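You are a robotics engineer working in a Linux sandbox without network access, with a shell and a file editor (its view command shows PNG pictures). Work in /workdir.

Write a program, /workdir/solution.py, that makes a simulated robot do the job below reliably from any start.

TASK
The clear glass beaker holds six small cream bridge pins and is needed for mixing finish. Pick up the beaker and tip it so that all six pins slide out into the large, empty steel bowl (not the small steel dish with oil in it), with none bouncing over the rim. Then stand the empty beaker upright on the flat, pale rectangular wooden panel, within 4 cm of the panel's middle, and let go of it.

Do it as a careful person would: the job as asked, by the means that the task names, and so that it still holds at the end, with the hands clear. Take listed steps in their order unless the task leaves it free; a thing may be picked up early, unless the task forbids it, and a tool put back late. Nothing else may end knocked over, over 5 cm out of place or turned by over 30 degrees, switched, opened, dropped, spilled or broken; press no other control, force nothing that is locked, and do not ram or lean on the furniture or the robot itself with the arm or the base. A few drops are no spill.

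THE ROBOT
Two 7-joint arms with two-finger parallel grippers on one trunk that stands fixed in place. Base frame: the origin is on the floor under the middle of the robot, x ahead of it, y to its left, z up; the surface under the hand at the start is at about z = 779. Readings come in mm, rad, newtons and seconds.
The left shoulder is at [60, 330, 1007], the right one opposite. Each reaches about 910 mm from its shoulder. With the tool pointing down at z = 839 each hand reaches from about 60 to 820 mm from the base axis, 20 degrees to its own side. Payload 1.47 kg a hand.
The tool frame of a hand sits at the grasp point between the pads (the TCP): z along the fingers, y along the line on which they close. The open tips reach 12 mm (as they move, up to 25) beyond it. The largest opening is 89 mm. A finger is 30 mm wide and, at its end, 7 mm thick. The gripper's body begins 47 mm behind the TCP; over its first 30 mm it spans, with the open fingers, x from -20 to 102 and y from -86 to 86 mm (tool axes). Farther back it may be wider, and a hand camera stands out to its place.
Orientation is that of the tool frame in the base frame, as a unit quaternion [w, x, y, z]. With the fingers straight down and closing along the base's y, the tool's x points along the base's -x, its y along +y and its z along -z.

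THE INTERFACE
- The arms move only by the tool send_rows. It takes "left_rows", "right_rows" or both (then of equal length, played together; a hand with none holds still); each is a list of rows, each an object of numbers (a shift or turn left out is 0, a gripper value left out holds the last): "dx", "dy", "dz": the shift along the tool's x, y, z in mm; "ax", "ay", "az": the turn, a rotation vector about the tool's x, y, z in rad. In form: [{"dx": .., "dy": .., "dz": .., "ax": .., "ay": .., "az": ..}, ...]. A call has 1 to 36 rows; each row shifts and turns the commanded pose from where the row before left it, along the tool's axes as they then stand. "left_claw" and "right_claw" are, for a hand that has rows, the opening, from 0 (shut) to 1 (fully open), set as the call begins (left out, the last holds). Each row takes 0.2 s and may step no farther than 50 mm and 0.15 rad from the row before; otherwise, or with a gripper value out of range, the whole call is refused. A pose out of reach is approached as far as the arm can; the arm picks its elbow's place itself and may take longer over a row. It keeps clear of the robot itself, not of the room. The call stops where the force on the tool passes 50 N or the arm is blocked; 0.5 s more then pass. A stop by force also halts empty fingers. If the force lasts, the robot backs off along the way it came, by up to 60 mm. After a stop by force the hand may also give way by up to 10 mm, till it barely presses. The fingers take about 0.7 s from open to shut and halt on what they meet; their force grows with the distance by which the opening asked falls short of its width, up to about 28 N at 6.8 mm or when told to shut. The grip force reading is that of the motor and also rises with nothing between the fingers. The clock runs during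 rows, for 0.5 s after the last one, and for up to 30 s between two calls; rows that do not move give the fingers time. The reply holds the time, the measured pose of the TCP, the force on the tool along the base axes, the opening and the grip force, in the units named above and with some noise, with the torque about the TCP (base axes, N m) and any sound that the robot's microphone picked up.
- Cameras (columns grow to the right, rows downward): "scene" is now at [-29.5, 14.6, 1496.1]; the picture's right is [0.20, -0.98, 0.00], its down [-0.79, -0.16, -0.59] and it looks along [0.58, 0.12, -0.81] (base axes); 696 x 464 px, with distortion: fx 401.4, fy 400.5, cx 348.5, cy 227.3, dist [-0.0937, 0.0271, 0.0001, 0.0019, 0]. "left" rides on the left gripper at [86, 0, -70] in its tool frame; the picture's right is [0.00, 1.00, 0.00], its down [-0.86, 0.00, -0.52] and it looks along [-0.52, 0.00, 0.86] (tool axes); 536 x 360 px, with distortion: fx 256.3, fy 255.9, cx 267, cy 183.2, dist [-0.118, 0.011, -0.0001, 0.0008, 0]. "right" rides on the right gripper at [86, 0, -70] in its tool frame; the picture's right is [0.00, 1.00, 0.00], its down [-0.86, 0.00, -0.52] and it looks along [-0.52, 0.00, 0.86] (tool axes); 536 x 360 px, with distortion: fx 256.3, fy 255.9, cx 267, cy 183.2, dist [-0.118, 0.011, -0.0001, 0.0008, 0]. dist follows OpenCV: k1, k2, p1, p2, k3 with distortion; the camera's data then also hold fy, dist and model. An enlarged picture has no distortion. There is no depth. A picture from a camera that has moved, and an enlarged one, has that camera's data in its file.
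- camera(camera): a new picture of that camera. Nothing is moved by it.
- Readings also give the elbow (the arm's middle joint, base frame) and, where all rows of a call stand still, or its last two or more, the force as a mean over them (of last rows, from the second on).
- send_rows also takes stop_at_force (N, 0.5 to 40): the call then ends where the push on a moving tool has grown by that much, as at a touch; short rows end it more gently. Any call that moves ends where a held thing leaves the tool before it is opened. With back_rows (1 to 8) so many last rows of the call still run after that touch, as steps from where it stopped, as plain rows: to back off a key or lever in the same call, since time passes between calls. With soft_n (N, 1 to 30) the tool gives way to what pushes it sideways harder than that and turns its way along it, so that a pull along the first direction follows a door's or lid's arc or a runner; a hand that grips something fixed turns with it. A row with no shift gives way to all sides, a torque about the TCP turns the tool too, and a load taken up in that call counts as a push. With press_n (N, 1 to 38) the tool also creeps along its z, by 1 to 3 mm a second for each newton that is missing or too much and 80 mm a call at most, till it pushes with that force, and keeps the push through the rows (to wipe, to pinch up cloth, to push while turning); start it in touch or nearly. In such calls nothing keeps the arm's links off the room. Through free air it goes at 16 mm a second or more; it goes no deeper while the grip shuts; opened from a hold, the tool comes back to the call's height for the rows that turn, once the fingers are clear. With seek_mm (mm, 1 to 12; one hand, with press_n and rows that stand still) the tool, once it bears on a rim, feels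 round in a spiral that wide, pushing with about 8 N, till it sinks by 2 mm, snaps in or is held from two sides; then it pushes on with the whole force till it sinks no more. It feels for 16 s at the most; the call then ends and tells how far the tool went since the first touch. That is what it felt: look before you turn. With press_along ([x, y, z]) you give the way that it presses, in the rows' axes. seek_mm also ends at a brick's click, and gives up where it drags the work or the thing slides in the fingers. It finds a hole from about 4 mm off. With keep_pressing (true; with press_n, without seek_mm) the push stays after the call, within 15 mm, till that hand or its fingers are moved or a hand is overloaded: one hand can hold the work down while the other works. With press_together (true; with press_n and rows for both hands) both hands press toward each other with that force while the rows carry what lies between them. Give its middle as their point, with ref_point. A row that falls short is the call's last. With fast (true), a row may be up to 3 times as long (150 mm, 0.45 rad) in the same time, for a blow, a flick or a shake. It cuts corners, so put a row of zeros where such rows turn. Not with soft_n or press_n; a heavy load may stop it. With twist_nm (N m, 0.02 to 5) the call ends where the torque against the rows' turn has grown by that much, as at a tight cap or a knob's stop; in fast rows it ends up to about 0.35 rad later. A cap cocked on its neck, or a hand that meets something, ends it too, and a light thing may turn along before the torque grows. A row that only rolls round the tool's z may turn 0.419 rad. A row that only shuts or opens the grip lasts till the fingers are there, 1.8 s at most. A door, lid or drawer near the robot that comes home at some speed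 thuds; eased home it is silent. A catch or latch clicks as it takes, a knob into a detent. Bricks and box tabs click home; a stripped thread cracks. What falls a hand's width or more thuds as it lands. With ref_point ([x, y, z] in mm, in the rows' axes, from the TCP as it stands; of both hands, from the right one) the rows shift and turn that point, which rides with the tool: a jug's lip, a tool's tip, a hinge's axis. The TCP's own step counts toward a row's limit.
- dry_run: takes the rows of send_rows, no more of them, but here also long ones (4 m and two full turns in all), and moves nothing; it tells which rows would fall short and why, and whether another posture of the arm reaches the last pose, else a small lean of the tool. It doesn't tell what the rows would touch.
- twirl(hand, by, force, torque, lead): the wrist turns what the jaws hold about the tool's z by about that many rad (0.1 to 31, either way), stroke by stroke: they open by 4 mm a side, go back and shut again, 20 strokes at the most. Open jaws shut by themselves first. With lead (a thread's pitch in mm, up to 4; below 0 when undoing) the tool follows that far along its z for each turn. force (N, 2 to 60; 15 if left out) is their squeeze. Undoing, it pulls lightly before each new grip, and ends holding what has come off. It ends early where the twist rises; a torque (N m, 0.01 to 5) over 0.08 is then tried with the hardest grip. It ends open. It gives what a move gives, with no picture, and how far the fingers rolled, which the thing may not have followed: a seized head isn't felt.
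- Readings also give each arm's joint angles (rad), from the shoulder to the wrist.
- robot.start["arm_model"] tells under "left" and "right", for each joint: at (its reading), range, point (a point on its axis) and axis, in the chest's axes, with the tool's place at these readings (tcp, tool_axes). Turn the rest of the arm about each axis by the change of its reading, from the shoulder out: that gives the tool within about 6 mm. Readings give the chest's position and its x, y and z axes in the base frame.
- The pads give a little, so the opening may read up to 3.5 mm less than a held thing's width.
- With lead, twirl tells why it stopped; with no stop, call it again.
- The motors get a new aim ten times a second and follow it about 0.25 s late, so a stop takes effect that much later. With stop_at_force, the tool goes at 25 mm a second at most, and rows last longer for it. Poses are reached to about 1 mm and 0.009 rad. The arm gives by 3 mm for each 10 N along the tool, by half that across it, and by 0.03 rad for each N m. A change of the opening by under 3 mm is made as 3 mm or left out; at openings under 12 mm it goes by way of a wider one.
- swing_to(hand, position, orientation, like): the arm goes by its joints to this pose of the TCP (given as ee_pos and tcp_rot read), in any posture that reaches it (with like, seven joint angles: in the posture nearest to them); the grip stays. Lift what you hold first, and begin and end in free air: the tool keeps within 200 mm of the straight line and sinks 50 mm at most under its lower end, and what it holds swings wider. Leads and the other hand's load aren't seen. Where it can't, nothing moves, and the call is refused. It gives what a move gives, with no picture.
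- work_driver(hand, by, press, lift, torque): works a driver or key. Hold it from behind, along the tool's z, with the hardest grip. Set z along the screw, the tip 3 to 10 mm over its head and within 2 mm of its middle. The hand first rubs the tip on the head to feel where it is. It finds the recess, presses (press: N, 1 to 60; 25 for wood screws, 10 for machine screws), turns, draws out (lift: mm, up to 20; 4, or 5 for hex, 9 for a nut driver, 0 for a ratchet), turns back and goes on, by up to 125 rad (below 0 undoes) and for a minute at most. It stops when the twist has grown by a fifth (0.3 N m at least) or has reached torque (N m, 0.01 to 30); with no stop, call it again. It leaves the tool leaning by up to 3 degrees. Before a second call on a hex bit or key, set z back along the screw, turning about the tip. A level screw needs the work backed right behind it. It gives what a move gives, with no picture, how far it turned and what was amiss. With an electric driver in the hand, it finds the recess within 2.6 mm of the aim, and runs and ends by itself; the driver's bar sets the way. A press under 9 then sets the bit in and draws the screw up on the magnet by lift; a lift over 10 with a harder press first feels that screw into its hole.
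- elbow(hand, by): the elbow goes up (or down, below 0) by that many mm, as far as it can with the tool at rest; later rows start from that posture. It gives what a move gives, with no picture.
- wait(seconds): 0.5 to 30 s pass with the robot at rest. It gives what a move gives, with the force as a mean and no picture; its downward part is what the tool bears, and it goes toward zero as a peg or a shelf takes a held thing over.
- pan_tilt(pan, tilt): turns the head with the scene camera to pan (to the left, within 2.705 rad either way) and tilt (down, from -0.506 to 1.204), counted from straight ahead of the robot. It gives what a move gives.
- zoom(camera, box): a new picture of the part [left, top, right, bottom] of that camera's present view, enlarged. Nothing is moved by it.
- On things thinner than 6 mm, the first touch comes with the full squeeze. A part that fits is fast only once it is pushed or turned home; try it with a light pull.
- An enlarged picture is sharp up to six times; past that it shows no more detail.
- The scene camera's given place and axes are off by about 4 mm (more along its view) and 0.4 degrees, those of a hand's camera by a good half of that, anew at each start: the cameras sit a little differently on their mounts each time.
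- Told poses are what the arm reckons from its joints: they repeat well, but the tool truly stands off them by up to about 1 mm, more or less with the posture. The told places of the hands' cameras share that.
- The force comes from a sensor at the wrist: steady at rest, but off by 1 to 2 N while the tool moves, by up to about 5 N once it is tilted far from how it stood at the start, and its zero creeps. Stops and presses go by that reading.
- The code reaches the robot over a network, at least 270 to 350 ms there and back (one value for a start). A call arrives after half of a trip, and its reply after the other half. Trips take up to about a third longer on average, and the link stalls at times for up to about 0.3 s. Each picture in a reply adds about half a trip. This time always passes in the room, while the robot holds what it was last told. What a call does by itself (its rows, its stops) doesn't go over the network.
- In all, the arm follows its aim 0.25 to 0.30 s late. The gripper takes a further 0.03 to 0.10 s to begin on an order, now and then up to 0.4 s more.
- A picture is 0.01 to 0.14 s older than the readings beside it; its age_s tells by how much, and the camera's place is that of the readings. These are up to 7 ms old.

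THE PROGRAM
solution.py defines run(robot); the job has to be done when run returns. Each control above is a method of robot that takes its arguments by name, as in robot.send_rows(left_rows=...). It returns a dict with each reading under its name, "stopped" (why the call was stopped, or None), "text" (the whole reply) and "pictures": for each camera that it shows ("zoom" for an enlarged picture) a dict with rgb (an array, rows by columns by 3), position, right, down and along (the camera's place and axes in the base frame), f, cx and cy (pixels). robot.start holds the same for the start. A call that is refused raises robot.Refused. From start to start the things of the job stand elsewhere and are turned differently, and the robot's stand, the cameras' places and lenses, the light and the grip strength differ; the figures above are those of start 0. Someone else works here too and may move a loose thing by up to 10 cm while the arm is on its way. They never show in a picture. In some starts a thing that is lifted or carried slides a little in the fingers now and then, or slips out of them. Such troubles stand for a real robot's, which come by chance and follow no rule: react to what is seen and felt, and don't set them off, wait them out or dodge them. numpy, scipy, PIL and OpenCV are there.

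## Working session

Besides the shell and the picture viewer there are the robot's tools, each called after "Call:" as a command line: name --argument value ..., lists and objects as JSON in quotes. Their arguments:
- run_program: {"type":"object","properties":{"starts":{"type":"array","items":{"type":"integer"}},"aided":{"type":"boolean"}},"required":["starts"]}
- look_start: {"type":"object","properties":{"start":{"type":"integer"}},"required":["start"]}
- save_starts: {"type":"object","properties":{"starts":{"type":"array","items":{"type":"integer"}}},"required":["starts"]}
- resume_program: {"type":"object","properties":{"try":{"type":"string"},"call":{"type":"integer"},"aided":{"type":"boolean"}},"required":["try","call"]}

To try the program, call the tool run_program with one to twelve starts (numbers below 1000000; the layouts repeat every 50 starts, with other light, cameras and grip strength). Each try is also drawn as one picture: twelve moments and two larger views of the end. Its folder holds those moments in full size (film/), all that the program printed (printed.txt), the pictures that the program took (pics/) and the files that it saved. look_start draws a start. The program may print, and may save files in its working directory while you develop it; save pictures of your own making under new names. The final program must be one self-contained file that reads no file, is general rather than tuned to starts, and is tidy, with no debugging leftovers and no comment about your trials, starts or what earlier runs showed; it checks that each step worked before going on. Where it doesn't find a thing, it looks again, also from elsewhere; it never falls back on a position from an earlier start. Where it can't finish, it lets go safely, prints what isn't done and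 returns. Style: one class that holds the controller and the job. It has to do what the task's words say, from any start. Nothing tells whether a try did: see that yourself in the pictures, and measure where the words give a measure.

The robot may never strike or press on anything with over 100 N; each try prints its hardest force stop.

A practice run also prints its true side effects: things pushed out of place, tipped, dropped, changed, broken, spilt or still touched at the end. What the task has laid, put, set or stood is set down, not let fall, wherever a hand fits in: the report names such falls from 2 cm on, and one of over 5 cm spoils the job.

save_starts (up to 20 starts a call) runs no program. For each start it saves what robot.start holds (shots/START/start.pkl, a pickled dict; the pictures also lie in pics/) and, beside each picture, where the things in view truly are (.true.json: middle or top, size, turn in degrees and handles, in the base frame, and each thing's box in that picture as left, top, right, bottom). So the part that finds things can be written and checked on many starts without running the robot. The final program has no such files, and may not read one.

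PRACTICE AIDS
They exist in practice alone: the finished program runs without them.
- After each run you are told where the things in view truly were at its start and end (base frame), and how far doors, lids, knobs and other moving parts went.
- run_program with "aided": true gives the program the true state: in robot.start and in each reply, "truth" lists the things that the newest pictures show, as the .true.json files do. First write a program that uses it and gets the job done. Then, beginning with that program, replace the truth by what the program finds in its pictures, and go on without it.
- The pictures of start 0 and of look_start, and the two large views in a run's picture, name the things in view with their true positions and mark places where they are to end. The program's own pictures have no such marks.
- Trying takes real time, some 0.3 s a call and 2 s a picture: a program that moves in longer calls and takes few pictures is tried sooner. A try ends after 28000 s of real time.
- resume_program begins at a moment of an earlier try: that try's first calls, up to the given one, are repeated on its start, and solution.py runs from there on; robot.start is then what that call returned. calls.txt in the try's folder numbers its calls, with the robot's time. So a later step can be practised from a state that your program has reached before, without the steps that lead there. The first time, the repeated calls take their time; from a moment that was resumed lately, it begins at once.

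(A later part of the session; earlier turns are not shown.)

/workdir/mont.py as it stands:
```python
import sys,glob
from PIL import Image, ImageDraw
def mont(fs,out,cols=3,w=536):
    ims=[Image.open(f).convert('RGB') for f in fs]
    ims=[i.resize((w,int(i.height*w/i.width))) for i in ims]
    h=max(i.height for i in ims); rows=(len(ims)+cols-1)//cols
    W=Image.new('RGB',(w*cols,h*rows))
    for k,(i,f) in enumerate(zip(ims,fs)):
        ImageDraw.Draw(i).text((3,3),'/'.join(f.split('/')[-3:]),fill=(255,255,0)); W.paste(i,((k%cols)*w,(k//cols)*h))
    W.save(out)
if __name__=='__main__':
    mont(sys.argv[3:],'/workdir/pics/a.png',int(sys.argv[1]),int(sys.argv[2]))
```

```bash
cd /workdir && cut -c1-230 runs/006_start0/printed.txt | head -52; python3 mont.py 4 400 $(ls runs/006_start0/pics/*.png | grep -v -E "000_" | tail -16)
```

```text
     match #0 beaker reach 800 0.64 [445.  18.] err [ 0. -4.]
     match #0 beaker reach 800 0.82 [448.  22.] err [3. 0.]
     match #0 beaker reach 800 0.78 [442.  20.] err [-3. -2.]
     match #1 beaker reach 30 0.78 [450.  24.] err [5. 2.]
     match #1 bowl reach 800 0.97 [ 609.2 -266.7] err [-1.8 -3.7]
     match #1 bowl reach 800 0.82 [ 616.2 -265. ] err [ 5.2 -2. ]
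     match #1 bowl reach 800 0.92 [ 606.2 -263.8] err [-4.8 -0.8]
     match #2 bowl reach 30 1.00 [ 609.2 -266.7] err [-1.8 -3.7]
     match #2 panel reach 800 1.00 [418.3 318.7] err [ 1.3 -2.3]
     match #2 panel reach 800 0.82 [421.2 324.9] err [4.2 3.9]
     match #2 panel reach 800 0.99 [414.2 326.2] err [-2.8  5.2]
     match #3 panel reach 30 1.00 [416.6 316.9] err [-0.4 -4.1]
#4 7s send_rows l n8 [309, 460, 1227] [1.1, -0.9, -0.61, 1.67, -0.57, 2.19, -2.81] F [0.2, -0.1, 0.0] op 88.8 0.1 ([445.0, 22.0, 827.0], 0)  
#5 9s pan_tilt r n0 [362, -150, 1129] [1.07, -0.45, -0.39, 1.97, -0.17, 1.59, -2.43] F [0.4, 0.1, -0.1] op 88.8 0.0 ([445.0, 22.0, 827.0], 0)  
     strain min 0.00 of 52 [0.19, 0.42, 0.12, 2.16, 1.5, 1.31, -2.56]
     strain min 0.00 of 288 [1.5, 1.23, -1.44, 1.97, 0.47, 0.9, -1.63]
#7 12s swing_to r n0 [467, -55, 1021] [0.9, 0.22, -0.87, 2.14, 1.43, 1.67, -2.32] F [1.8, -1.8, -2.1] op 88.8 0.0 ([445.0, 22.0, 827.0], 0)  
#8 14s send_rows r n3 [468, -55, 932] [0.81, 0.44, -0.78, 2.16, 1.52, 1.72, -2.52] F [1.7, -1.6, -2.0] op 88.8 0.1 ([445.0, 22.0, 827.0], 0)  
     match #9 beaker reach 130 0.82 [446.  16.] err [ 1. -6.]
#10 16s send_rows r n5 [463, -63, 840] [0.73, 0.7, -0.72, 2.13, 1.61, 1.8, -2.71] F [1.6, -1.8, -2.1] op 88.8 0.0 ([445.0, 22.0, 827.0], 0)  
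     rim #11 0.65 in hand [80.4  0.4 -7.3] pitch 0.1 tilt 0.0 err (array([ 0.9, -5.6,  0.4]), 0)
#12 20s send_rows r n10 [454, -19, 832] [0.79, 0.69, -0.66, 2.13, 1.68, 1.73, -2.69] F [1.5, -1.9, -1.8] op 88.8 0.0 ([445.0, 22.0, 827.0], 0)  
     rim #13 0.64 in hand [34.2 -0.1  1.9] pitch -0.0 tilt 0.0 err (array([ 1. , -6.2,  1. ]), 0)
#14 22s send_rows r n7 [446, 15, 832] [0.84, 0.67, -0.61, 2.14, 1.75, 1.66, -2.67] F [1.8, -2.0, -1.8] op 88.8 0.0 ([445.0, 22.0, 827.0], 0)  
     rim #15 0.52 in hand [ 0.7 -0.   1.5] pitch 0.0 tilt 0.0 err (array([ 0.9, -5.5,  1. ]), 0)
#16 25s send_rows r n5 [446, 15, 832] [0.84, 0.67, -0.61, 2.14, 1.74, 1.66, -2.67] F [1.5, -2.0, -1.9] op 68.4 27.7 ([445.0, 22.0, 827.0], 0)  
     rim #17 0.63 in hand [ 3.7 -0.5  0.3] pitch -3.8 tilt 3.8 err (array([ 0.4, -2.3, -0.1]), 0)
#18 27s send_rows r n3 [446, 15, 847] [0.87, 0.63, -0.64, 2.15, 1.74, 1.66, -2.65] F [1.7, -1.6, -3.0] op 68.4 27.6 ([445.0, 22.0, 841.0], 0)  
     rim #19 0.62 in hand [ 4.1 -0.5 -0.1] pitch -3.8 tilt 3.8 err (array([ 0.7, -1.9,  0.2]), 0)
#20 30s send_rows r n4 [445, 14, 892] [0.89, 0.5, -0.68, 2.18, 1.67, 1.62, -2.57] F [1.2, -1.9, -3.2] op 68.4 28.2 ([444.0, 22.0, 887.0], 0)  
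     rim #21 0.62 in hand [ 3.2 -0.7  0.1] pitch -3.8 tilt 3.6 err (array([ 0.8, -3.3, -0. ]), 0)
     match #22 bowl reach 130 0.40 [ 560.4 -136.7] err [-50.6 126.3]
     strain min 0.00 of 24 [1.49, 1.08, -1.37, 1.98, 0.26, 0.86, -1.49]
#23 35s send_rows r n16 [593, -333, 926] [1.06, 0.36, -1.25, 2.04, 0.76, 0.93, -2.08] F [-0.1, -0.9, -1.5] op 68.4 27.8 ([595.0, -335.0, 917.0], 65)  
     rim #24 0.47 in hand [ 3.2 -0.1  0.6] pitch -3.5 tilt 61.4 err (array([-0.4, -0.7,  2.8]), 65)
     match #25 bowl reach 130 0.67 [ 612.9 -266.7] err [ 1.9 -3.7]
#26 39s send_rows r n9 [596, -324, 909] [1.28, 0.56, -1.35, 2.06, 0.59, 0.8, -1.9] F [-0.7, -0.4, -0.6] op 68.4 27.5 ([598.0, -329.0, 901.0], 85)  
     rim #27 0.43 in hand [ 3.5 -0.3  1.6] pitch -3.1 tilt 81.8 err (array([-0.2,  1.4,  3. ]), 85)
     match #28 bowl reach 130 0.71 [ 613.4 -270.7] err [ 2.4 -7.7]
#29 48s send_rows r n33 [596, -293, 891] [1.48, 1.12, -1.4, 1.97, 0.34, 0.86, -1.56] F [-2.0, 0.9, 0.9] op 68.4 27.4 ([599.0, -302.0, 888.0], 125)  
     rim #30 0.58 in hand [ 2.6 -0.7  0.8] pitch -3.8 tilt 121.0 err (array([-1.1,  2. ,  1.4]), 125)
#31 52s send_rows r n14 [598, -338, 925] [1.01, 0.38, -1.21, 2.02, 0.77, 0.95, -2.1] F [0.3, -1.0, -1.7] op 68.4 27.8 ([600.0, -340.0, 916.0], 65)  
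     rim #32 0.48 in hand [ 3.3 -0.1  1.4] pitch -2.8 tilt 62.0 err (array([-0.4, -0.9,  3.2]), 65)
#34 58s send_rows r n17 [446, 15, 890] [0.88, 0.51, -0.66, 2.18, 1.68, 1.63, -2.58] F [1.7, -2.0, -3.3] op 67.6 26.4 ([445.0, 21.0, 882.0], 6)  
     rim #35 0.70 in hand [ 1.5  0.5 -3.4] pitch -7.2 tilt 8.0 err (array([ 0.2, -3.1, -0.3]), 6)
     match #36 panel reach 130 1.00 [416.6 315.2] err [-0.4 -5.8]
     strain min 0.00 of 12 [1.25, 0.44, -0.49, 1.98, 2.08, 0.97, -2.34]
#37 63s send_rows r n13 [418, 310, 884] [1.24, 0.73, -0.4, 1.7, 2.23, 0.94, -2.37] F [1.3, -2.4, -2.8] op 67.6 27.0 ([419.0, 315.0, 875.0], 2)  
     rim #38 0.66 in hand [ 0.9  0.5 -3.3] pitch -7.2 tilt 4.0 err (array([-0.5, -3.1,  0.3]), 2)
     match #39 panel reach 130 0.83 [410.5 322.2] err [-6.5  1.2]
#40 66s send_rows r n4 [411, 317, 853] [1.24, 0.8, -0.38, 1.68, 2.28, 0.94, -2.41] F [1.2, -2.4, -3.3] op 67.6 26.5 ([411.0, 322.0, 844.0], 2)  
     rim #41 0.65 in hand [ 1.2 -0.1 -2.5] pitch -7.8 tilt 4.3 err (array([-0.2, -3.7,  0.7]), 2)
```

View /workdir/pics/a.png

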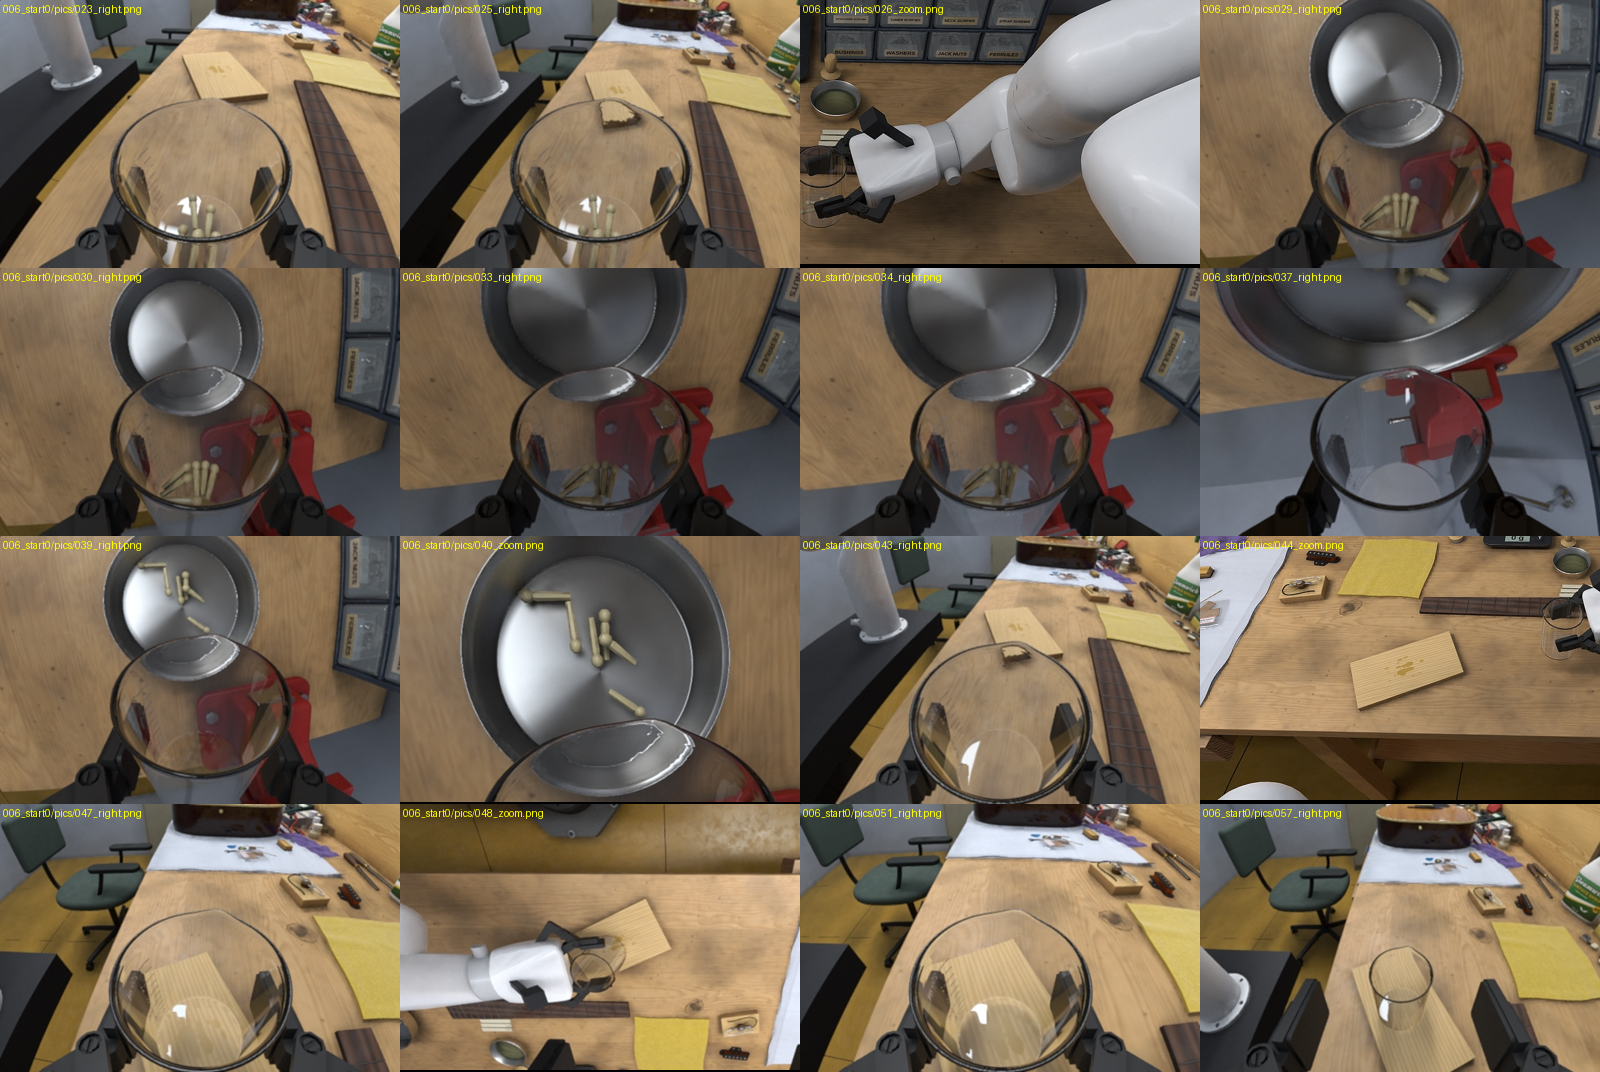

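```bash
cd /workdir && ls && cat job.py
```

```text
devlib.py
devwrap.py
exp1.py
exp2.py
geo.py
job.py
kin.py
mont.py
pics
plan.py
runs
shots
solution.py
start0
t1.py
t2.py
tools_show.py
vis.py
"""Tip the bridge pins from the beaker into the steel bowl, then stand the beaker on the panel.

The beaker is gripped from the side with the hand camera above it, so that the
camera sees its rim and contents all the time. It is tipped sideways, along the
bench, with the hand above it and the lip low over the bowl.

Lengths are in mm and angles in rad. Poses are 4 x 4 matrices in the base frame
and may come in stacks. The beaker's frame sits in the middle of its foot, with z
along its axis and x pointing away from the hand.
"""
import cv2
import numpy as np
from scipy.spatial.transform import Rotation

rad = np.radians
inv = np.linalg.inv

BENCH = 779.0
BEAKER_R, BEAKER_H = 34.5, 94.0
BOWL_R, BOWL_H = 73.5, 42.0
PANEL_L, PANEL_W, PANEL_H = 200.0, 110.0, 12.0
GRIP_HEIGHT, GRIP_PITCH = 53.0, rad(12)
PINS = 6

# For each thing: the height and radius of its outline, the grid step of the search, the least score.
OUTLINES = {
    'beaker': (BEAKER_H, 36, 2.0, 0.38),
    'bowl': (BOWL_H, 76, 2.5, 0.55),
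    'panel': (PANEL_H, 115, 3.5, 0.80),
}

# Balls (x, y, z, radius) in the tool frame that cover fingers, knuckles, body, camera and wrist.
HAND = np.array([
    (0, 42, 6, 12), (0, -42, 6, 12), (0, 45, -15, 15), (0, -45, -15, 15),
    (0, 68, -62, 18), (0, -68, -62, 18), (0, 22, -80, 34), (0, -22, -80, 34),
    (0, 15, -115, 38), (0, -15, -115, 38), (86, 0, -70, 22), (0, 0, -170, 42), (0, 0, -220, 44),
], float)

# Height of the lip over the bench for each tilt in degrees: as low as the beaker's foot, which
# overhangs the bowl's surroundings, and the hand camera, which nears the far rim, allow.
LIP_TILT = (65, 85, 95, 105, 115, 125, 145)
LIP_HEIGHT = (125, 92, 76, 59, 49, 54, 84)


def shift(x=0.0, y=0.0, z=0.0):
    x, y, z = np.broadcast_arrays(x, y, z)
    pose = np.tile(np.eye(4), x.shape + (1, 1))
    pose[..., :3, 3] = np.stack([x, y, z], -1)
    return pose


def turn(axis, angle):
    x, y, z = np.eye(3)['xyz'.index(axis)] if isinstance(axis, str) else axis
    cross = np.array([[0, -z, y, 0], [z, 0, -x, 0], [-y, x, 0, 0], [0, 0, 0, 0]])
    angle = np.asarray(angle, float)[..., None, None]
    return np.eye(4) + np.sin(angle) * cross + (1 - np.cos(angle)) * (cross @ cross)


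def rotvec(pose):
    flat = Rotation.from_matrix(pose[..., :3, :3].reshape(-1, 3, 3)).as_rotvec()
    return flat.reshape(pose.shape[:-2] + (3,))


def place(pose, points):
    """Points given in the frame of a pose, or of each pose of a stack, in the base frame."""
    return np.asarray(points, float) @ np.swapaxes(pose[..., :3, :3], -1, -2) + pose[..., None, :3, 3]


def between(keys, mm, angle):
    """Poses that lead from the first key pose through the others in bounded steps."""
    keys = np.broadcast_arrays(*keys)
    poses = []
    for a, b in zip(keys, keys[1:]):
        way, spin = b[..., :3, 3] - a[..., :3, 3], rotvec(inv(a) @ b)
        need = max(np.linalg.norm(way, axis=-1).max() / mm, np.linalg.norm(spin, axis=-1).max() / angle)
        for t in np.linspace(0, 1, max(1, int(np.ceil(need))) + 1)[1:]:
            pose = a.copy()
            pose[..., :3, 3] += t * way
            part = Rotation.from_rotvec(t * spin.reshape(-1, 3)).as_matrix()
            pose[..., :3, :3] = a[..., :3, :3] @ part.reshape(spin.shape + (3,))
            poses.append(pose)
    return poses


def bearing(vector):
    return np.arctan2(vector[..., 1], vector[..., 0])


def grid(*axes):
    return [values.ravel() for values in np.meshgrid(*axes, indexing='ij')]


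def circle(count):
    angle = np.arange(count) * 2 * np.pi / count
    return np.c_[np.cos(angle), np.sin(angle), np.zeros(count)]


def project(pic, points):
    """Pixel places of base frame points; far outside the picture for those it cannot show."""
    ray = np.asarray(points, float) - pic['position']
    depth = np.maximum(ray @ pic['along'], 1e-3)
    x, y = ray @ pic['right'] / depth, ray @ pic['down'] / depth
    r2 = x * x + y * y
    k1, k2, p1, p2, k3 = pic.get('dist', np.zeros(5))
    gain = 1 + r2 * (k1 + r2 * (k2 + r2 * k3))
    u = pic['f'] * (x * gain + 2 * p1 * x * y + p2 * (r2 + 2 * x * x)) + pic['cx']
    v = pic.get('fy', pic['f']) * (y * gain + p1 * (r2 + 2 * y * y) + 2 * p2 * x * y) + pic['cy']
    return np.where((r2 < 2.6)[..., None], np.stack([u, v], -1), -1e4).astype(np.float32)


def sample(image, pixels):
    """Values of an image at a two-dimensional array of pixel places, and which of them lie in it."""
    u, v = pixels[..., 0], pixels[..., 1]
    seen = (u > 1) & (u < image.shape[1] - 2) & (v > 1) & (v < image.shape[0] - 2)
    return cv2.remap(image, u, v, cv2.INTER_LINEAR), seen


def tones(rgb):
    """Log brightness, warmth (red over blue) and yellowness (green over red) of colours."""
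    red, green, blue = np.moveaxis(np.log(rgb.astype(np.float32) + 4), -1, 0)
    return green, red - blue, green - red


def woody(light, warm):
    return (warm > 0.25) & (warm < 0.85) & (light > 4.3)


def overhead(pic, centre, height, cells, step):
    """Tones of a picture laid on a level plane: rows run along x, columns along y."""
    offsets = np.arange(-cells, cells + 1) * step
    x, y = np.meshgrid(centre[0] + offsets, centre[1] + offsets, indexing='ij')
    distance = np.linalg.norm(np.r_[centre, BENCH + height] - pic['position'])
    blur = max(0.5, 0.45 * step * pic['f'] / distance)
    image = cv2.GaussianBlur(pic['rgb'].astype(np.float32), (0, 0), blur)
    rgb, seen = sample(image, project(pic, np.dstack([x, y, np.full_like(x, BENCH + height)])))
    return (*tones(rgb), seen)


class BeakerJob:
    def __init__(self, robot):
        self.robot = robot
        self.state = robot.start
        self.hand = 'right'
        self.arms = {hand: self.read_arm(hand) for hand in ('left', 'right')}
        self.lenses = dict(robot.start['pictures'])
        self.mounts = {hand: inv(self.tool(hand)) @ self.camera_pose(self.lenses[hand]) for hand in self.arms}
        self.places = {}
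        self.front = 0.0
        self.side_grip = shift(-1, 0, GRIP_HEIGHT) @ turn('y', np.pi / 2 + GRIP_PITCH) @ turn('z', np.pi)
        self.grip = None
        self.rim_offset = np.eye(4)
        self.poured = False
        self.standing = False

    # ---- Moving ----

    def command(self, name, **arguments):
        self.state = getattr(self.robot, name)(**arguments)
        return self.state

    def reading(self, name, hand=None):
        return np.array(self.state[f'{hand or self.hand}_{name}'], float)

    def tool(self, hand=None):
        pose = shift(*self.reading('ee_pos', hand))
        pose[:3, :3] = Rotation.from_quat(np.roll(self.reading('tcp_rot', hand), -1)).as_matrix()
        return pose

    def move(self, keys, mm=30.0, angle=0.11, hand=None, **options):
        """Leads the tool through key poses; tells whether it arrived."""
        hand = hand or self.hand
        poses = [self.tool(hand)]
        poses += between(poses + list(keys), mm, angle)
        steps = [inv(a) @ b for a, b in zip(poses, poses[1:])]
        names = ('dx', 'dy', 'dz', 'ax', 'ay', 'az')
        rows = [dict(zip(names, np.r_[step[:3, 3], rotvec(step)].tolist())) for step in steps]
        for first in range(0, len(rows), 36):
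            if self.command('send_rows', **{f'{hand}_rows': rows[first:first + 36]}, **options)['stopped']:
                return False
        miss = inv(self.tool(hand)) @ poses[-1]
        return np.linalg.norm(miss[:3, 3]) < 5 and np.linalg.norm(rotvec(miss)) < 0.05

    def set_claw(self, opening):
        self.command('send_rows', **{f'{self.hand}_rows': [{}] * 5, f'{self.hand}_claw': opening})

    def swing(self, pose, joints, hand=None):
        quaternion = np.roll(Rotation.from_matrix(pose[:3, :3]).as_quat(), 1)
        try:
            self.command('swing_to', hand=hand or self.hand, position=pose[:3, 3].tolist(),
                         orientation=quaternion.tolist(), like=np.asarray(joints).tolist())
        except self.robot.Refused:
            return False
        return not self.state['stopped']

    def park(self, hand):
        """Takes an empty hand up and out to its own side, with the fingers down."""
        shoulder = self.arms[hand]['points'][0]
        aside = shift(*(shoulder + [250, np.sign(shoulder[1]) * 130, 220])) @ turn('y', np.pi)
        if self.tool(hand)[2, 2] < -0.9:
            return self.move([aside], mm=45, hand=hand)
        return self.swing(aside, self.arms[hand]['joints'], hand)

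    # ---- Foreseeing the arm's posture ----

    def read_arm(self, hand):
        model = self.robot.start['arm_model'][hand]
        chest = shift(*self.robot.start['chest position'])
        chest[:3, :3] = np.transpose(self.robot.start['chest axes'])
        tool = shift(*model['tcp'])
        tool[:3, :3] = Rotation.from_matrix(np.transpose(model['tool_axes'])).as_matrix()
        axes = model['axis'] @ chest[:3, :3].T
        return {'joints': np.array(model['at']), 'limits': np.transpose(model['range']), 'tool': chest @ tool,
                'points': place(chest, model['point']), 'axes': axes / np.linalg.norm(axes, axis=1, keepdims=True)}

    def forward(self, joints):
        """Tool pose, joint places and joint axes for each row of joint angles."""
        arm = self.arms[self.hand]
        chain = np.tile(np.eye(4), (len(joints), 1, 1))
        points, axes = [], []
        for point, axis, change in zip(arm['points'], arm['axes'], (joints - arm['joints']).T):
            points.append(chain[:, :3, :3] @ point + chain[:, :3, 3])
            axes.append(chain[:, :3, :3] @ axis)
            chain = chain @ shift(*point) @ turn(axis, change) @ shift(*-point)
        return chain @ arm['tool'], np.stack(points, 1), np.stack(axes, 1)

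    def reach(self, joints, goal, rounds):
        """Joint angles that reach the goal by the least change, as the arm does, and the miss in mm."""
        for left in range(rounds, -1, -1):
            tool, points, axes = self.forward(joints)
            error = np.c_[(goal[..., :3, 3] - tool[:, :3, 3]) / 1000, rotvec(goal @ inv(tool))]
            if left == 0:
                return joints, np.linalg.norm(error * np.repeat([1000, 200], 3), axis=1)
            effect = np.concatenate([np.cross(axes, tool[:, None, :3, 3] - points) / 1000, axes], 2)
            normal = np.swapaxes(effect, 1, 2) @ effect + 1e-4 * np.eye(6)
            change = (effect @ np.linalg.solve(normal, error[..., None]))[..., 0]
            change /= np.maximum(1, 2 * np.abs(change).max(1, keepdims=True))
            joints = np.clip(joints + change, *self.arms[self.hand]['limits'])

    def postures(self, goals):
        """Elbow-up postures that reach the goals, and the index of the goal that each reaches."""
        shoulder = self.arms[self.hand]['points'][0]
        inward = -np.sign(shoulder[1]) * bearing(place(goals, [[0, 0, -250]])[:, 0] - shoulder)
        index, swivel = grid(np.arange(len(goals)), np.linspace(-0.9, 0.9, 5))
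        seeds = np.tile([0, 0.55, 0, 2.1, 2.0, 1.1, -2.5], (len(index), 1))
        seeds[:, 0], seeds[:, 2] = inward[index] + swivel, -swivel
        joints, miss = self.reach(seeds, goals[index], 25)
        return joints[miss < 1], index[miss < 1]

    def clearance(self, joints):
        """The arm's room from bench and bowl, and from where tall things may stand behind and beside the bowl."""
        tool, points, axes = self.forward(joints)
        wrist, elbow, pivot = points[:, 5], points[:, 3], axes[:, 5]
        links = [wrist + 45 * pivot, wrist - 45 * pivot] + [wrist + t * (elbow - wrist) for t in (0.3, 0.55, 0.8, 1)]
        balls = np.concatenate([place(tool, HAND[:, :3]), np.stack(links, 1)], 1)
        radii = np.r_[HAND[:, 3], 55, 55, 75, 60, 55, 70]
        back, left, up = np.moveaxis(place(inv(shift(*self.places['bowl'], BENCH) @ turn('z', self.front)), balls), -1, 0)

        def block(*gaps):
            return np.linalg.norm(np.maximum(gaps, 0), axis=0) + np.minimum(np.max(gaps, 0), 0)

        known = np.minimum(up, block(np.hypot(back, left) - BOWL_R, up - BOWL_H))
        unknown = np.min([block(BOWL_R - back, up - 330), block(left + BOWL_R, -90 - back, up - 75),
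                          block(left + BOWL_R + 60, -90 - back, up - 130)], 0)
        return (known - radii).min(1), (unknown - radii).min(1)

    def strain(self, joints, keys):
        """How near each route comes to any limit (0 is easy, above 3 unfit), and its last posture."""
        low, high = self.arms[self.hand]['limits']
        worst = 0
        for goal in between(keys, 45, 0.2):
            before = joints
            joints, miss = self.reach(joints, goal, 3)
            known, unknown = self.clearance(joints)
            worst = np.maximum(worst, np.c_[
                miss / 1.5,
                (0.35 - np.minimum(joints - low, high - joints).min(1)) / 0.3,
                np.minimum((0.6 - joints[:, 5]) / 0.4, 2),
                np.maximum(joints[:, 3] - 2.5, 0.95 - joints[:, 3]) / 0.4,
                (np.abs(joints - before).max(1) - 0.25) / 0.3,
                (14 - known) / 5,
                np.minimum((15 - unknown) / 20, 1.3 - unknown / 300)])
        return np.linalg.norm(worst, axis=1), joints

    # ---- Seeing ----

    @staticmethod
    def camera_pose(pic):
        pose = shift(*pic['position'])
        pose[:3, :3] = np.c_[pic['right'], pic['down'], pic['along']]
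        return pose

    def picture(self, camera):
        self.lenses[camera] = self.robot.camera(camera=camera)['pictures'][camera]
        return self.lenses[camera]

    def close_up(self, camera, point, radius):
        """An enlarged picture of the space round a point, or None if the camera doesn't face it."""
        lens = dict(self.lenses[camera])
        if camera in self.mounts:
            pose = self.tool(camera) @ self.mounts[camera]
            lens.update(zip(('right', 'down', 'along', 'position'), pose[:3].T))
        size = np.array(lens['rgb'].shape[1::-1])
        middle = project(lens, point)
        if np.any(middle < 0) or np.any(middle > size):
            return None
        half = radius * lens['f'] / ((point - lens['position']) @ lens['along'])
        box = np.r_[np.maximum(middle - half, 0), np.minimum(middle + half, size)]
        return self.robot.zoom(camera=camera, box=[int(edge) for edge in box])['pictures']['zoom']

    def face(self, point):
        way = point - self.lenses['scene']['position']
        self.command('pan_tilt', pan=float(bearing(way)), tilt=float(min(1.2, np.arctan2(-way[2], np.hypot(*way[:2])))))
        self.picture('scene')

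    @staticmethod
    def match(pic, thing, centre, reach):
        """The score and place of the best fit of a thing's top outline within reach of a centre."""
        height, radius, step, _ = OUTLINES[thing]
        cells, pad = int(reach / step), int((radius + 10) / step) + 2
< truncated 8 characters >light, warm, yellow, seen = overhead(pic, centre, height, cells + pad, step)
        grey = np.clip((0.38 - warm) / 0.2, 0, 1) * (light > 3.2)
        wood = woody(light, warm)
        pale = (light + 4 * yellow) * wood

        def at(image, offset):
            i, j = np.round(offset[:2] / step).astype(int) + pad
            return image[i:i + 2 * cells + 1, j:j + 2 * cells + 1]

        def evidence(point, inner, outer):
            if thing == 'beaker':
                dark = (np.minimum(at(light, inner), at(light, outer)) - at(light, point)) / 0.15
                return np.clip(dark, -0.3, 1) * (1 - at(grey, inner) * (1 - at(grey, outer)))
            if thing == 'bowl':
                border = np.minimum(np.abs(at(light, inner) - at(light, outer)), 0.4)
                return np.minimum(at(grey, inner), at(grey, 0.6 * point)) * np.maximum(1 - at(grey, outer), border)
            paler = np.clip((at(pale, inner) - at(pale, outer)) / 0.2, -0.5, 1)
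            return paler * at(wood, inner) * at(wood, 0.7 * point)

        if thing == 'panel':
            sides = np.array([(x * PANEL_L / 2, s * PANEL_W / 2, 0, 0, s, 0) for s in (1, -1) for x in np.linspace(-0.9, 0.9, 10)]
                             + [(s * PANEL_L / 2, y * PANEL_W / 2, 0, s, 0, 0) for s in (1, -1) for y in np.linspace(-0.8, 0.8, 8)])
            shapes = [(place(yaw, sides[:, :3]), place(yaw, sides[:, 3:])) for yaw in turn('z', rad(np.arange(0, 180, 4)))]
        else:
            shapes = [(circle(48) * (BEAKER_R if thing == 'beaker' else BOWL_R), circle(48))]
        score = 0
        for points, normals in shapes:
            total, count = np.zeros((2, 2 * cells + 1, 2 * cells + 1), np.float32)
            for point, gap in zip(points, normals * (4 if thing == 'beaker' else 5)):
                shown = at(seen, point - gap) & at(seen, point + gap)
                total += evidence(point, point - gap, point + gap) * shown
                count += shown
            score = np.maximum(score, total / np.maximum(count, 0.75 * len(points)))
        cell = np.indices(score.shape).reshape(2, -1).T
        near = np.linalg.norm(cell - cell[score.argmax()], axis=1) * step < 12
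        return float(score.max()), centre + (cell[near & (score.ravel() >= score.max() - 0.04)].mean(0) - cells) * step

    def look_near(self, thing, cameras, reach=130):
        """Looks for a thing round its last place with one camera after another; tells whether it was seen."""
        height, radius, _, least = OUTLINES[thing]
        for camera in cameras:
            point = np.r_[self.places[thing], BENCH + height]
            if camera == self.hand and np.linalg.norm(self.tool()[:3, 3] - point) < 220:
                pic = self.picture(camera)
            else:
                pic = self.close_up(camera, point, reach + radius)
            if pic is not None:
                score, spot = self.match(pic, thing, self.places[thing], reach)
                if score >= least:
                    self.places[thing] = spot
                    return True
        return False

    def search(self, thing, pictures):
        """Searches whole pictures for a thing and confirms the best fits in enlarged ones."""
        fits = [(*self.match(pic, thing, np.array([500.0, -50.0]), 800), camera) for camera, pic in pictures.items()]
        for score, spot, camera in sorted(fits, key=lambda fit: -fit[0]):
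            if score > 0.8 * OUTLINES[thing][3]:
                self.places[thing] = spot
                if self.look_near(thing, [camera], 30):
                    return True
        self.places.pop(thing, None)
        return False

    def find(self, thing):
        """Searches the whole bench for a thing, from other viewpoints if need be."""
        for heading in (None, 0, -0.7, 0.7):
            if heading is not None:
                if self.grip is None and heading == 0:
                    self.park(self.hand)
                self.face(place(turn('z', heading), [[550, 0, BENCH]])[0])
            if self.search(thing, {camera: self.picture(camera) for camera in self.lenses}):
                return
        raise RuntimeError(f'the {thing} cannot be found')

    def bench_direction(self, pic):
        """The direction that leads into the bench, from the longest straight border of its wood."""
        light, warm, _, seen = overhead(pic, self.places['beaker'], 0, 200, 3.0)
        border = cv2.morphologyEx(woody(light, warm).astype(np.uint8), cv2.MORPH_GRADIENT, np.ones((3, 3)))
        lines = cv2.HoughLines(border * cv2.erode(seen.astype(np.uint8), np.ones((9, 9))), 1, rad(1), 60)
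        toward = bearing(self.places['beaker'])
        if lines is None:
            return toward
        return toward + (np.pi / 4 - lines[0, 0, 1] - toward) % (np.pi / 2) - np.pi / 4

    @staticmethod
    def fit_rim(pic, beaker, spans):
        """The score and pose of the beaker near a guess, from its dark rim in a close picture.

        The spans tell how far it may be off along its x, y and z and about the line between the pads.
        """
        light = cv2.GaussianBlur(tones(pic['rgb'])[0], (0, 0), 1.0)
        rim = circle(48) * BEAKER_R + [0, 0, BEAKER_H]

        def poses(x, y, z, pitch):
            return beaker @ shift(x, y, z + GRIP_HEIGHT) @ turn('y', pitch) @ shift(z=-GRIP_HEIGHT)

        def scores(stack):
            points = place(stack, rim)
            pixels = project(pic, points)
            along = np.roll(pixels, -1, 1) - np.roll(pixels, 1, 1)
            across = along[..., ::-1] * [1, -1] / (np.linalg.norm(along, axis=-1, keepdims=True) + 1e-6)
            gap = across * (1.5 + 2.2 * pic['f'] / np.linalg.norm(points - pic['position'], axis=-1, keepdims=True))
            (on, _), (one, seen), (other, seen_too) = (sample(light, (pixels + k * gap).astype(np.float32)) for k in (0, 1, -1))
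            dark = np.tanh(np.maximum(np.minimum(one, other) - on, -0.1) / 0.35)
            return (dark * seen * seen_too).sum(1) / np.maximum((seen & seen_too).sum(1), 36)

        best, steps = np.zeros(4), np.array([1.5, 1.5, 1.5, rad(2.5)]) * (np.array(spans) > 0)
        counts = np.ceil(np.array(spans) / np.maximum(steps, 1e-9))
        for _ in range(4):
            trials = np.transpose(grid(*[mid + np.arange(-n, n + 1) * step for mid, n, step in zip(best, counts, steps)]))
            score = np.concatenate([scores(poses(*trials[i:i + 8000].T)) for i in range(0, len(trials), 8000)])
            best, steps, counts = trials[score.argmax()], steps / 2, np.minimum(counts, 3)
        return float(score.max()), poses(*best)

    def pin_mask(self, pic):
        """Pixels of the pins' cream colour, which is less red than wood and warmer than steel."""
        light, warm, yellow = tones(cv2.GaussianBlur(pic['rgb'], (0, 0), 1.2))
        return (warm > 0.17) & (warm < 0.6) & (yellow + 0.4 * warm > 0.055) & (light > 4.0)

    # ---- The beaker in the hand ----

    def beaker(self):
        return self.tool() @ inv(self.grip)

    def holding(self):
        return self.grip is not None and self.reading('opening') > 1.5 * BEAKER_R

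    def check_grip(self):
        """Measures anew how the beaker sits in the fingers; tells whether it is still held."""
        if not self.holding():
            return False
        score, seen = self.fit_rim(self.picture(self.hand), self.beaker() @ inv(self.rim_offset), (15, 1.5, 21, rad(20)))
        if score > 0.25:
            self.grip = inv(seen @ self.rim_offset) @ self.tool()
        return True

    def carry(self, beakers, **options):
        """Leads the held beaker through poses; tells whether it arrived still held."""
        return self.move([pose @ self.grip for pose in beakers], **{'mm': 24, 'angle': 0.08, **options}) and self.holding()

    def upright(self, spot, height, heading):
        return shift(spot[0], spot[1], BENCH + height) @ turn('z', heading)

    def tipped(self, degrees, way):
        """The beaker tilted over the bowl; way is the pour's heading, the hand's lean and the lip's side offset."""
        heading, lean, aside = way
        lip = shift(*self.places['bowl'], BENCH + np.interp(degrees, LIP_TILT, LIP_HEIGHT)) @ turn('z', heading)
        return lip @ shift(-12, aside) @ turn('y', rad(degrees)) @ shift(-BEAKER_R, 0, -BEAKER_H) @ turn('z', -lean)

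    def pour_ways(self):
        return np.array(grid(self.front + rad([90, 75, 105]), rad([12, 24, 0, 36]), [15, 6]))

    def side_headings(self, spot):
        shoulder = self.arms[self.hand]['points'][0]
        return bearing(spot - shoulder[:2]) - np.sign(shoulder[1]) * rad(np.arange(0, 111, 10.0))

    # ---- The job ----

    def survey(self):
        for thing in OUTLINES:
            self.search(thing, self.robot.start['pictures'])
        self.park('left')
        for thing in OUTLINES:
            if thing not in self.places:
                self.find(thing)
        self.face(np.r_[np.mean(list(self.places.values()), 0), BENCH])
        self.front = self.bench_direction(self.lenses['scene'])

    def plan_grip(self, height):
        """The heading and posture for the grip from which the rest of the job is easiest."""
        headings = self.side_headings(self.places['beaker'])
        joints, index = self.postures(self.upright(self.places['beaker'], height, headings) @ shift(-80, 0, 190) @ self.side_grip)
        if not len(joints):
            raise RuntimeError('the beaker is out of reach')
        beakers = self.upright(self.places['beaker'], height, headings[index])
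        route = [beakers @ shift(x, 0, z) @ self.side_grip for x, z in ((-80, 190), (-80, 8), (0, 0), (0, 60))]
        strain, lifted = self.strain(joints, route)
        best = np.argsort(strain, kind='stable')[:12]
        if not self.poured:
            ways = self.pour_ways()
            grips, way = grid(best, np.arange(ways.shape[1]))
            pour = [self.tipped(tilt, ways[:, way]) @ self.side_grip for tilt in LIP_TILT[:-1]]
            further = self.strain(lifted[grips], [route[-1][grips]] + pour)[0].reshape(len(best), -1).min(1)
            best = best[np.argsort(np.hypot(strain[best], further), kind='stable')]
        if strain[best[0]] > 3:
            raise RuntimeError('there is no room to grip the beaker')
        return headings[index[best[0]]], joints[best[0]]

    def pick_up(self, height=0.0):
        """Grips the standing beaker from the side and lifts it; tells whether it is held."""
        heading, joints = self.plan_grip(height)
        planned = self.upright(self.places['beaker'], height, heading)
        if not (self.swing(planned @ shift(-80, 0, 190) @ self.side_grip, joints)
                and self.move([planned @ shift(-80, 0, 100) @ self.side_grip])):
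            return False
        if not self.look_near('beaker', [self.hand]) or np.linalg.norm(self.places['beaker'] - planned[:2, 3]) > 25:
            return False
        beaker = self.upright(self.places['beaker'], height, heading)
        for back, up, span in ((80, 8, 12), (35, 0, 7), (0, 0, 5)):
            if not self.move([beaker @ shift(-back, 0, up) @ self.side_grip], mm=20 if back > 50 else 5, **({} if back > 50 else {'stop_at_force': 6})):
                return False
            score, seen = self.fit_rim(self.picture(self.hand), beaker, (span, span, 5, 0))
            if score < 0.25:
                return False
            beaker = self.upright(seen[:2, 3], height, heading)
        self.places['beaker'] = beaker[:2, 3]
        self.set_claw(0.0)
        self.grip = self.side_grip
        score, seen = self.fit_rim(self.picture(self.hand), beaker, (5, 5, 5, rad(5)))
        if not self.holding() or score < 0.25:
            return False
        beaker = self.upright(self.tool()[:2, 3], height, heading)
        beaker = beaker @ shift((inv(beaker) @ seen)[0, 3])
        self.grip, self.rim_offset = inv(beaker) @ self.tool(), inv(seen) @ beaker
        self.carry([beaker @ shift(z=15)], mm=5)
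        return self.check_grip() and self.carry([beaker @ shift(z=60)], mm=12) and self.check_grip()

    def pour(self):
        """Tips the pins into the bowl and comes back upright; tells whether the beaker is still held."""
        home = self.beaker()
        self.look_near('bowl', ['scene'])
        ways = self.pour_ways()
        route = [self.tool()] + [self.tipped(tilt, ways) @ self.grip for tilt in LIP_TILT[:-1]]
        strain = self.strain(np.tile(self.reading('joint angles'), (ways.shape[1], 1)), route)[0]
        way = ways[:, strain.argmin()]
        if not (self.carry([self.tipped(65, way)]) and self.check_grip()):
            return False
        self.look_near('bowl', [self.hand])
        if not (self.carry([self.tipped(85, way)], mm=10, angle=0.04) and self.check_grip()):
            return False
        self.look_near('bowl', [self.hand])
        if not (self.carry([self.tipped(tilt, way) for tilt in range(85, 126, 10)], mm=5, angle=0.022) and self.check_grip()):
            return False
        self.poured = True
        if not (self.carry([self.tipped(95, way) @ shift(-15), self.tipped(65, way)]) and self.check_grip()):
            return False
        self.close_up(self.hand, np.r_[self.places['bowl'], BENCH + 15], 80)
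        return self.carry([home]) and self.check_grip()

    def set_down(self):
        """Stands the beaker on the middle of the panel and lets go; tells whether it did."""
        self.look_near('panel', ['scene', 'left'])
        headings = self.side_headings(self.places['panel'])
        beakers = self.upright(self.places['panel'], PANEL_H, headings)
        route = [self.tool()] + [beakers @ shift(x, 0, z) @ self.grip for x, z in ((0, 35), (0, 0), (-80, 8), (-80, 100))]
        strain = self.strain(np.tile(self.reading('joint angles'), (len(headings), 1)), route)[0]
        heading = headings[strain.argmin()]
        if not (self.carry([self.upright(self.places['panel'], PANEL_H + 35, heading)]) and self.check_grip()):
            return False
        self.look_near('panel', ['left', 'scene'])
        goal = self.upright(self.places['panel'], PANEL_H, heading)
        if not (self.carry([goal @ shift(z=6)], mm=8) and self.check_grip()):
            return False
        self.carry([goal @ shift(z=-6)], mm=1, stop_at_force=3)
        self.let_go()
        return True

    def let_go(self):
        self.set_claw(1.0)
        self.grip = None
        behind = self.tool() @ inv(self.side_grip) @ shift(-80, 0, 8)
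        self.move([behind @ self.side_grip], mm=12)
        self.move([behind @ shift(z=100) @ self.side_grip])

    def run(self):
        self.survey()
        for _ in range(3):
            if self.pick_up():
                break
            if self.grip is not None:
                return
            self.move([shift(z=80) @ self.tool()])
            self.look_near('beaker', ['scene'])
        else:
            return
        if self.pour() and self.set_down():
            self.picture(self.hand)


def run(robot):
    BeakerJob(robot).run()
```

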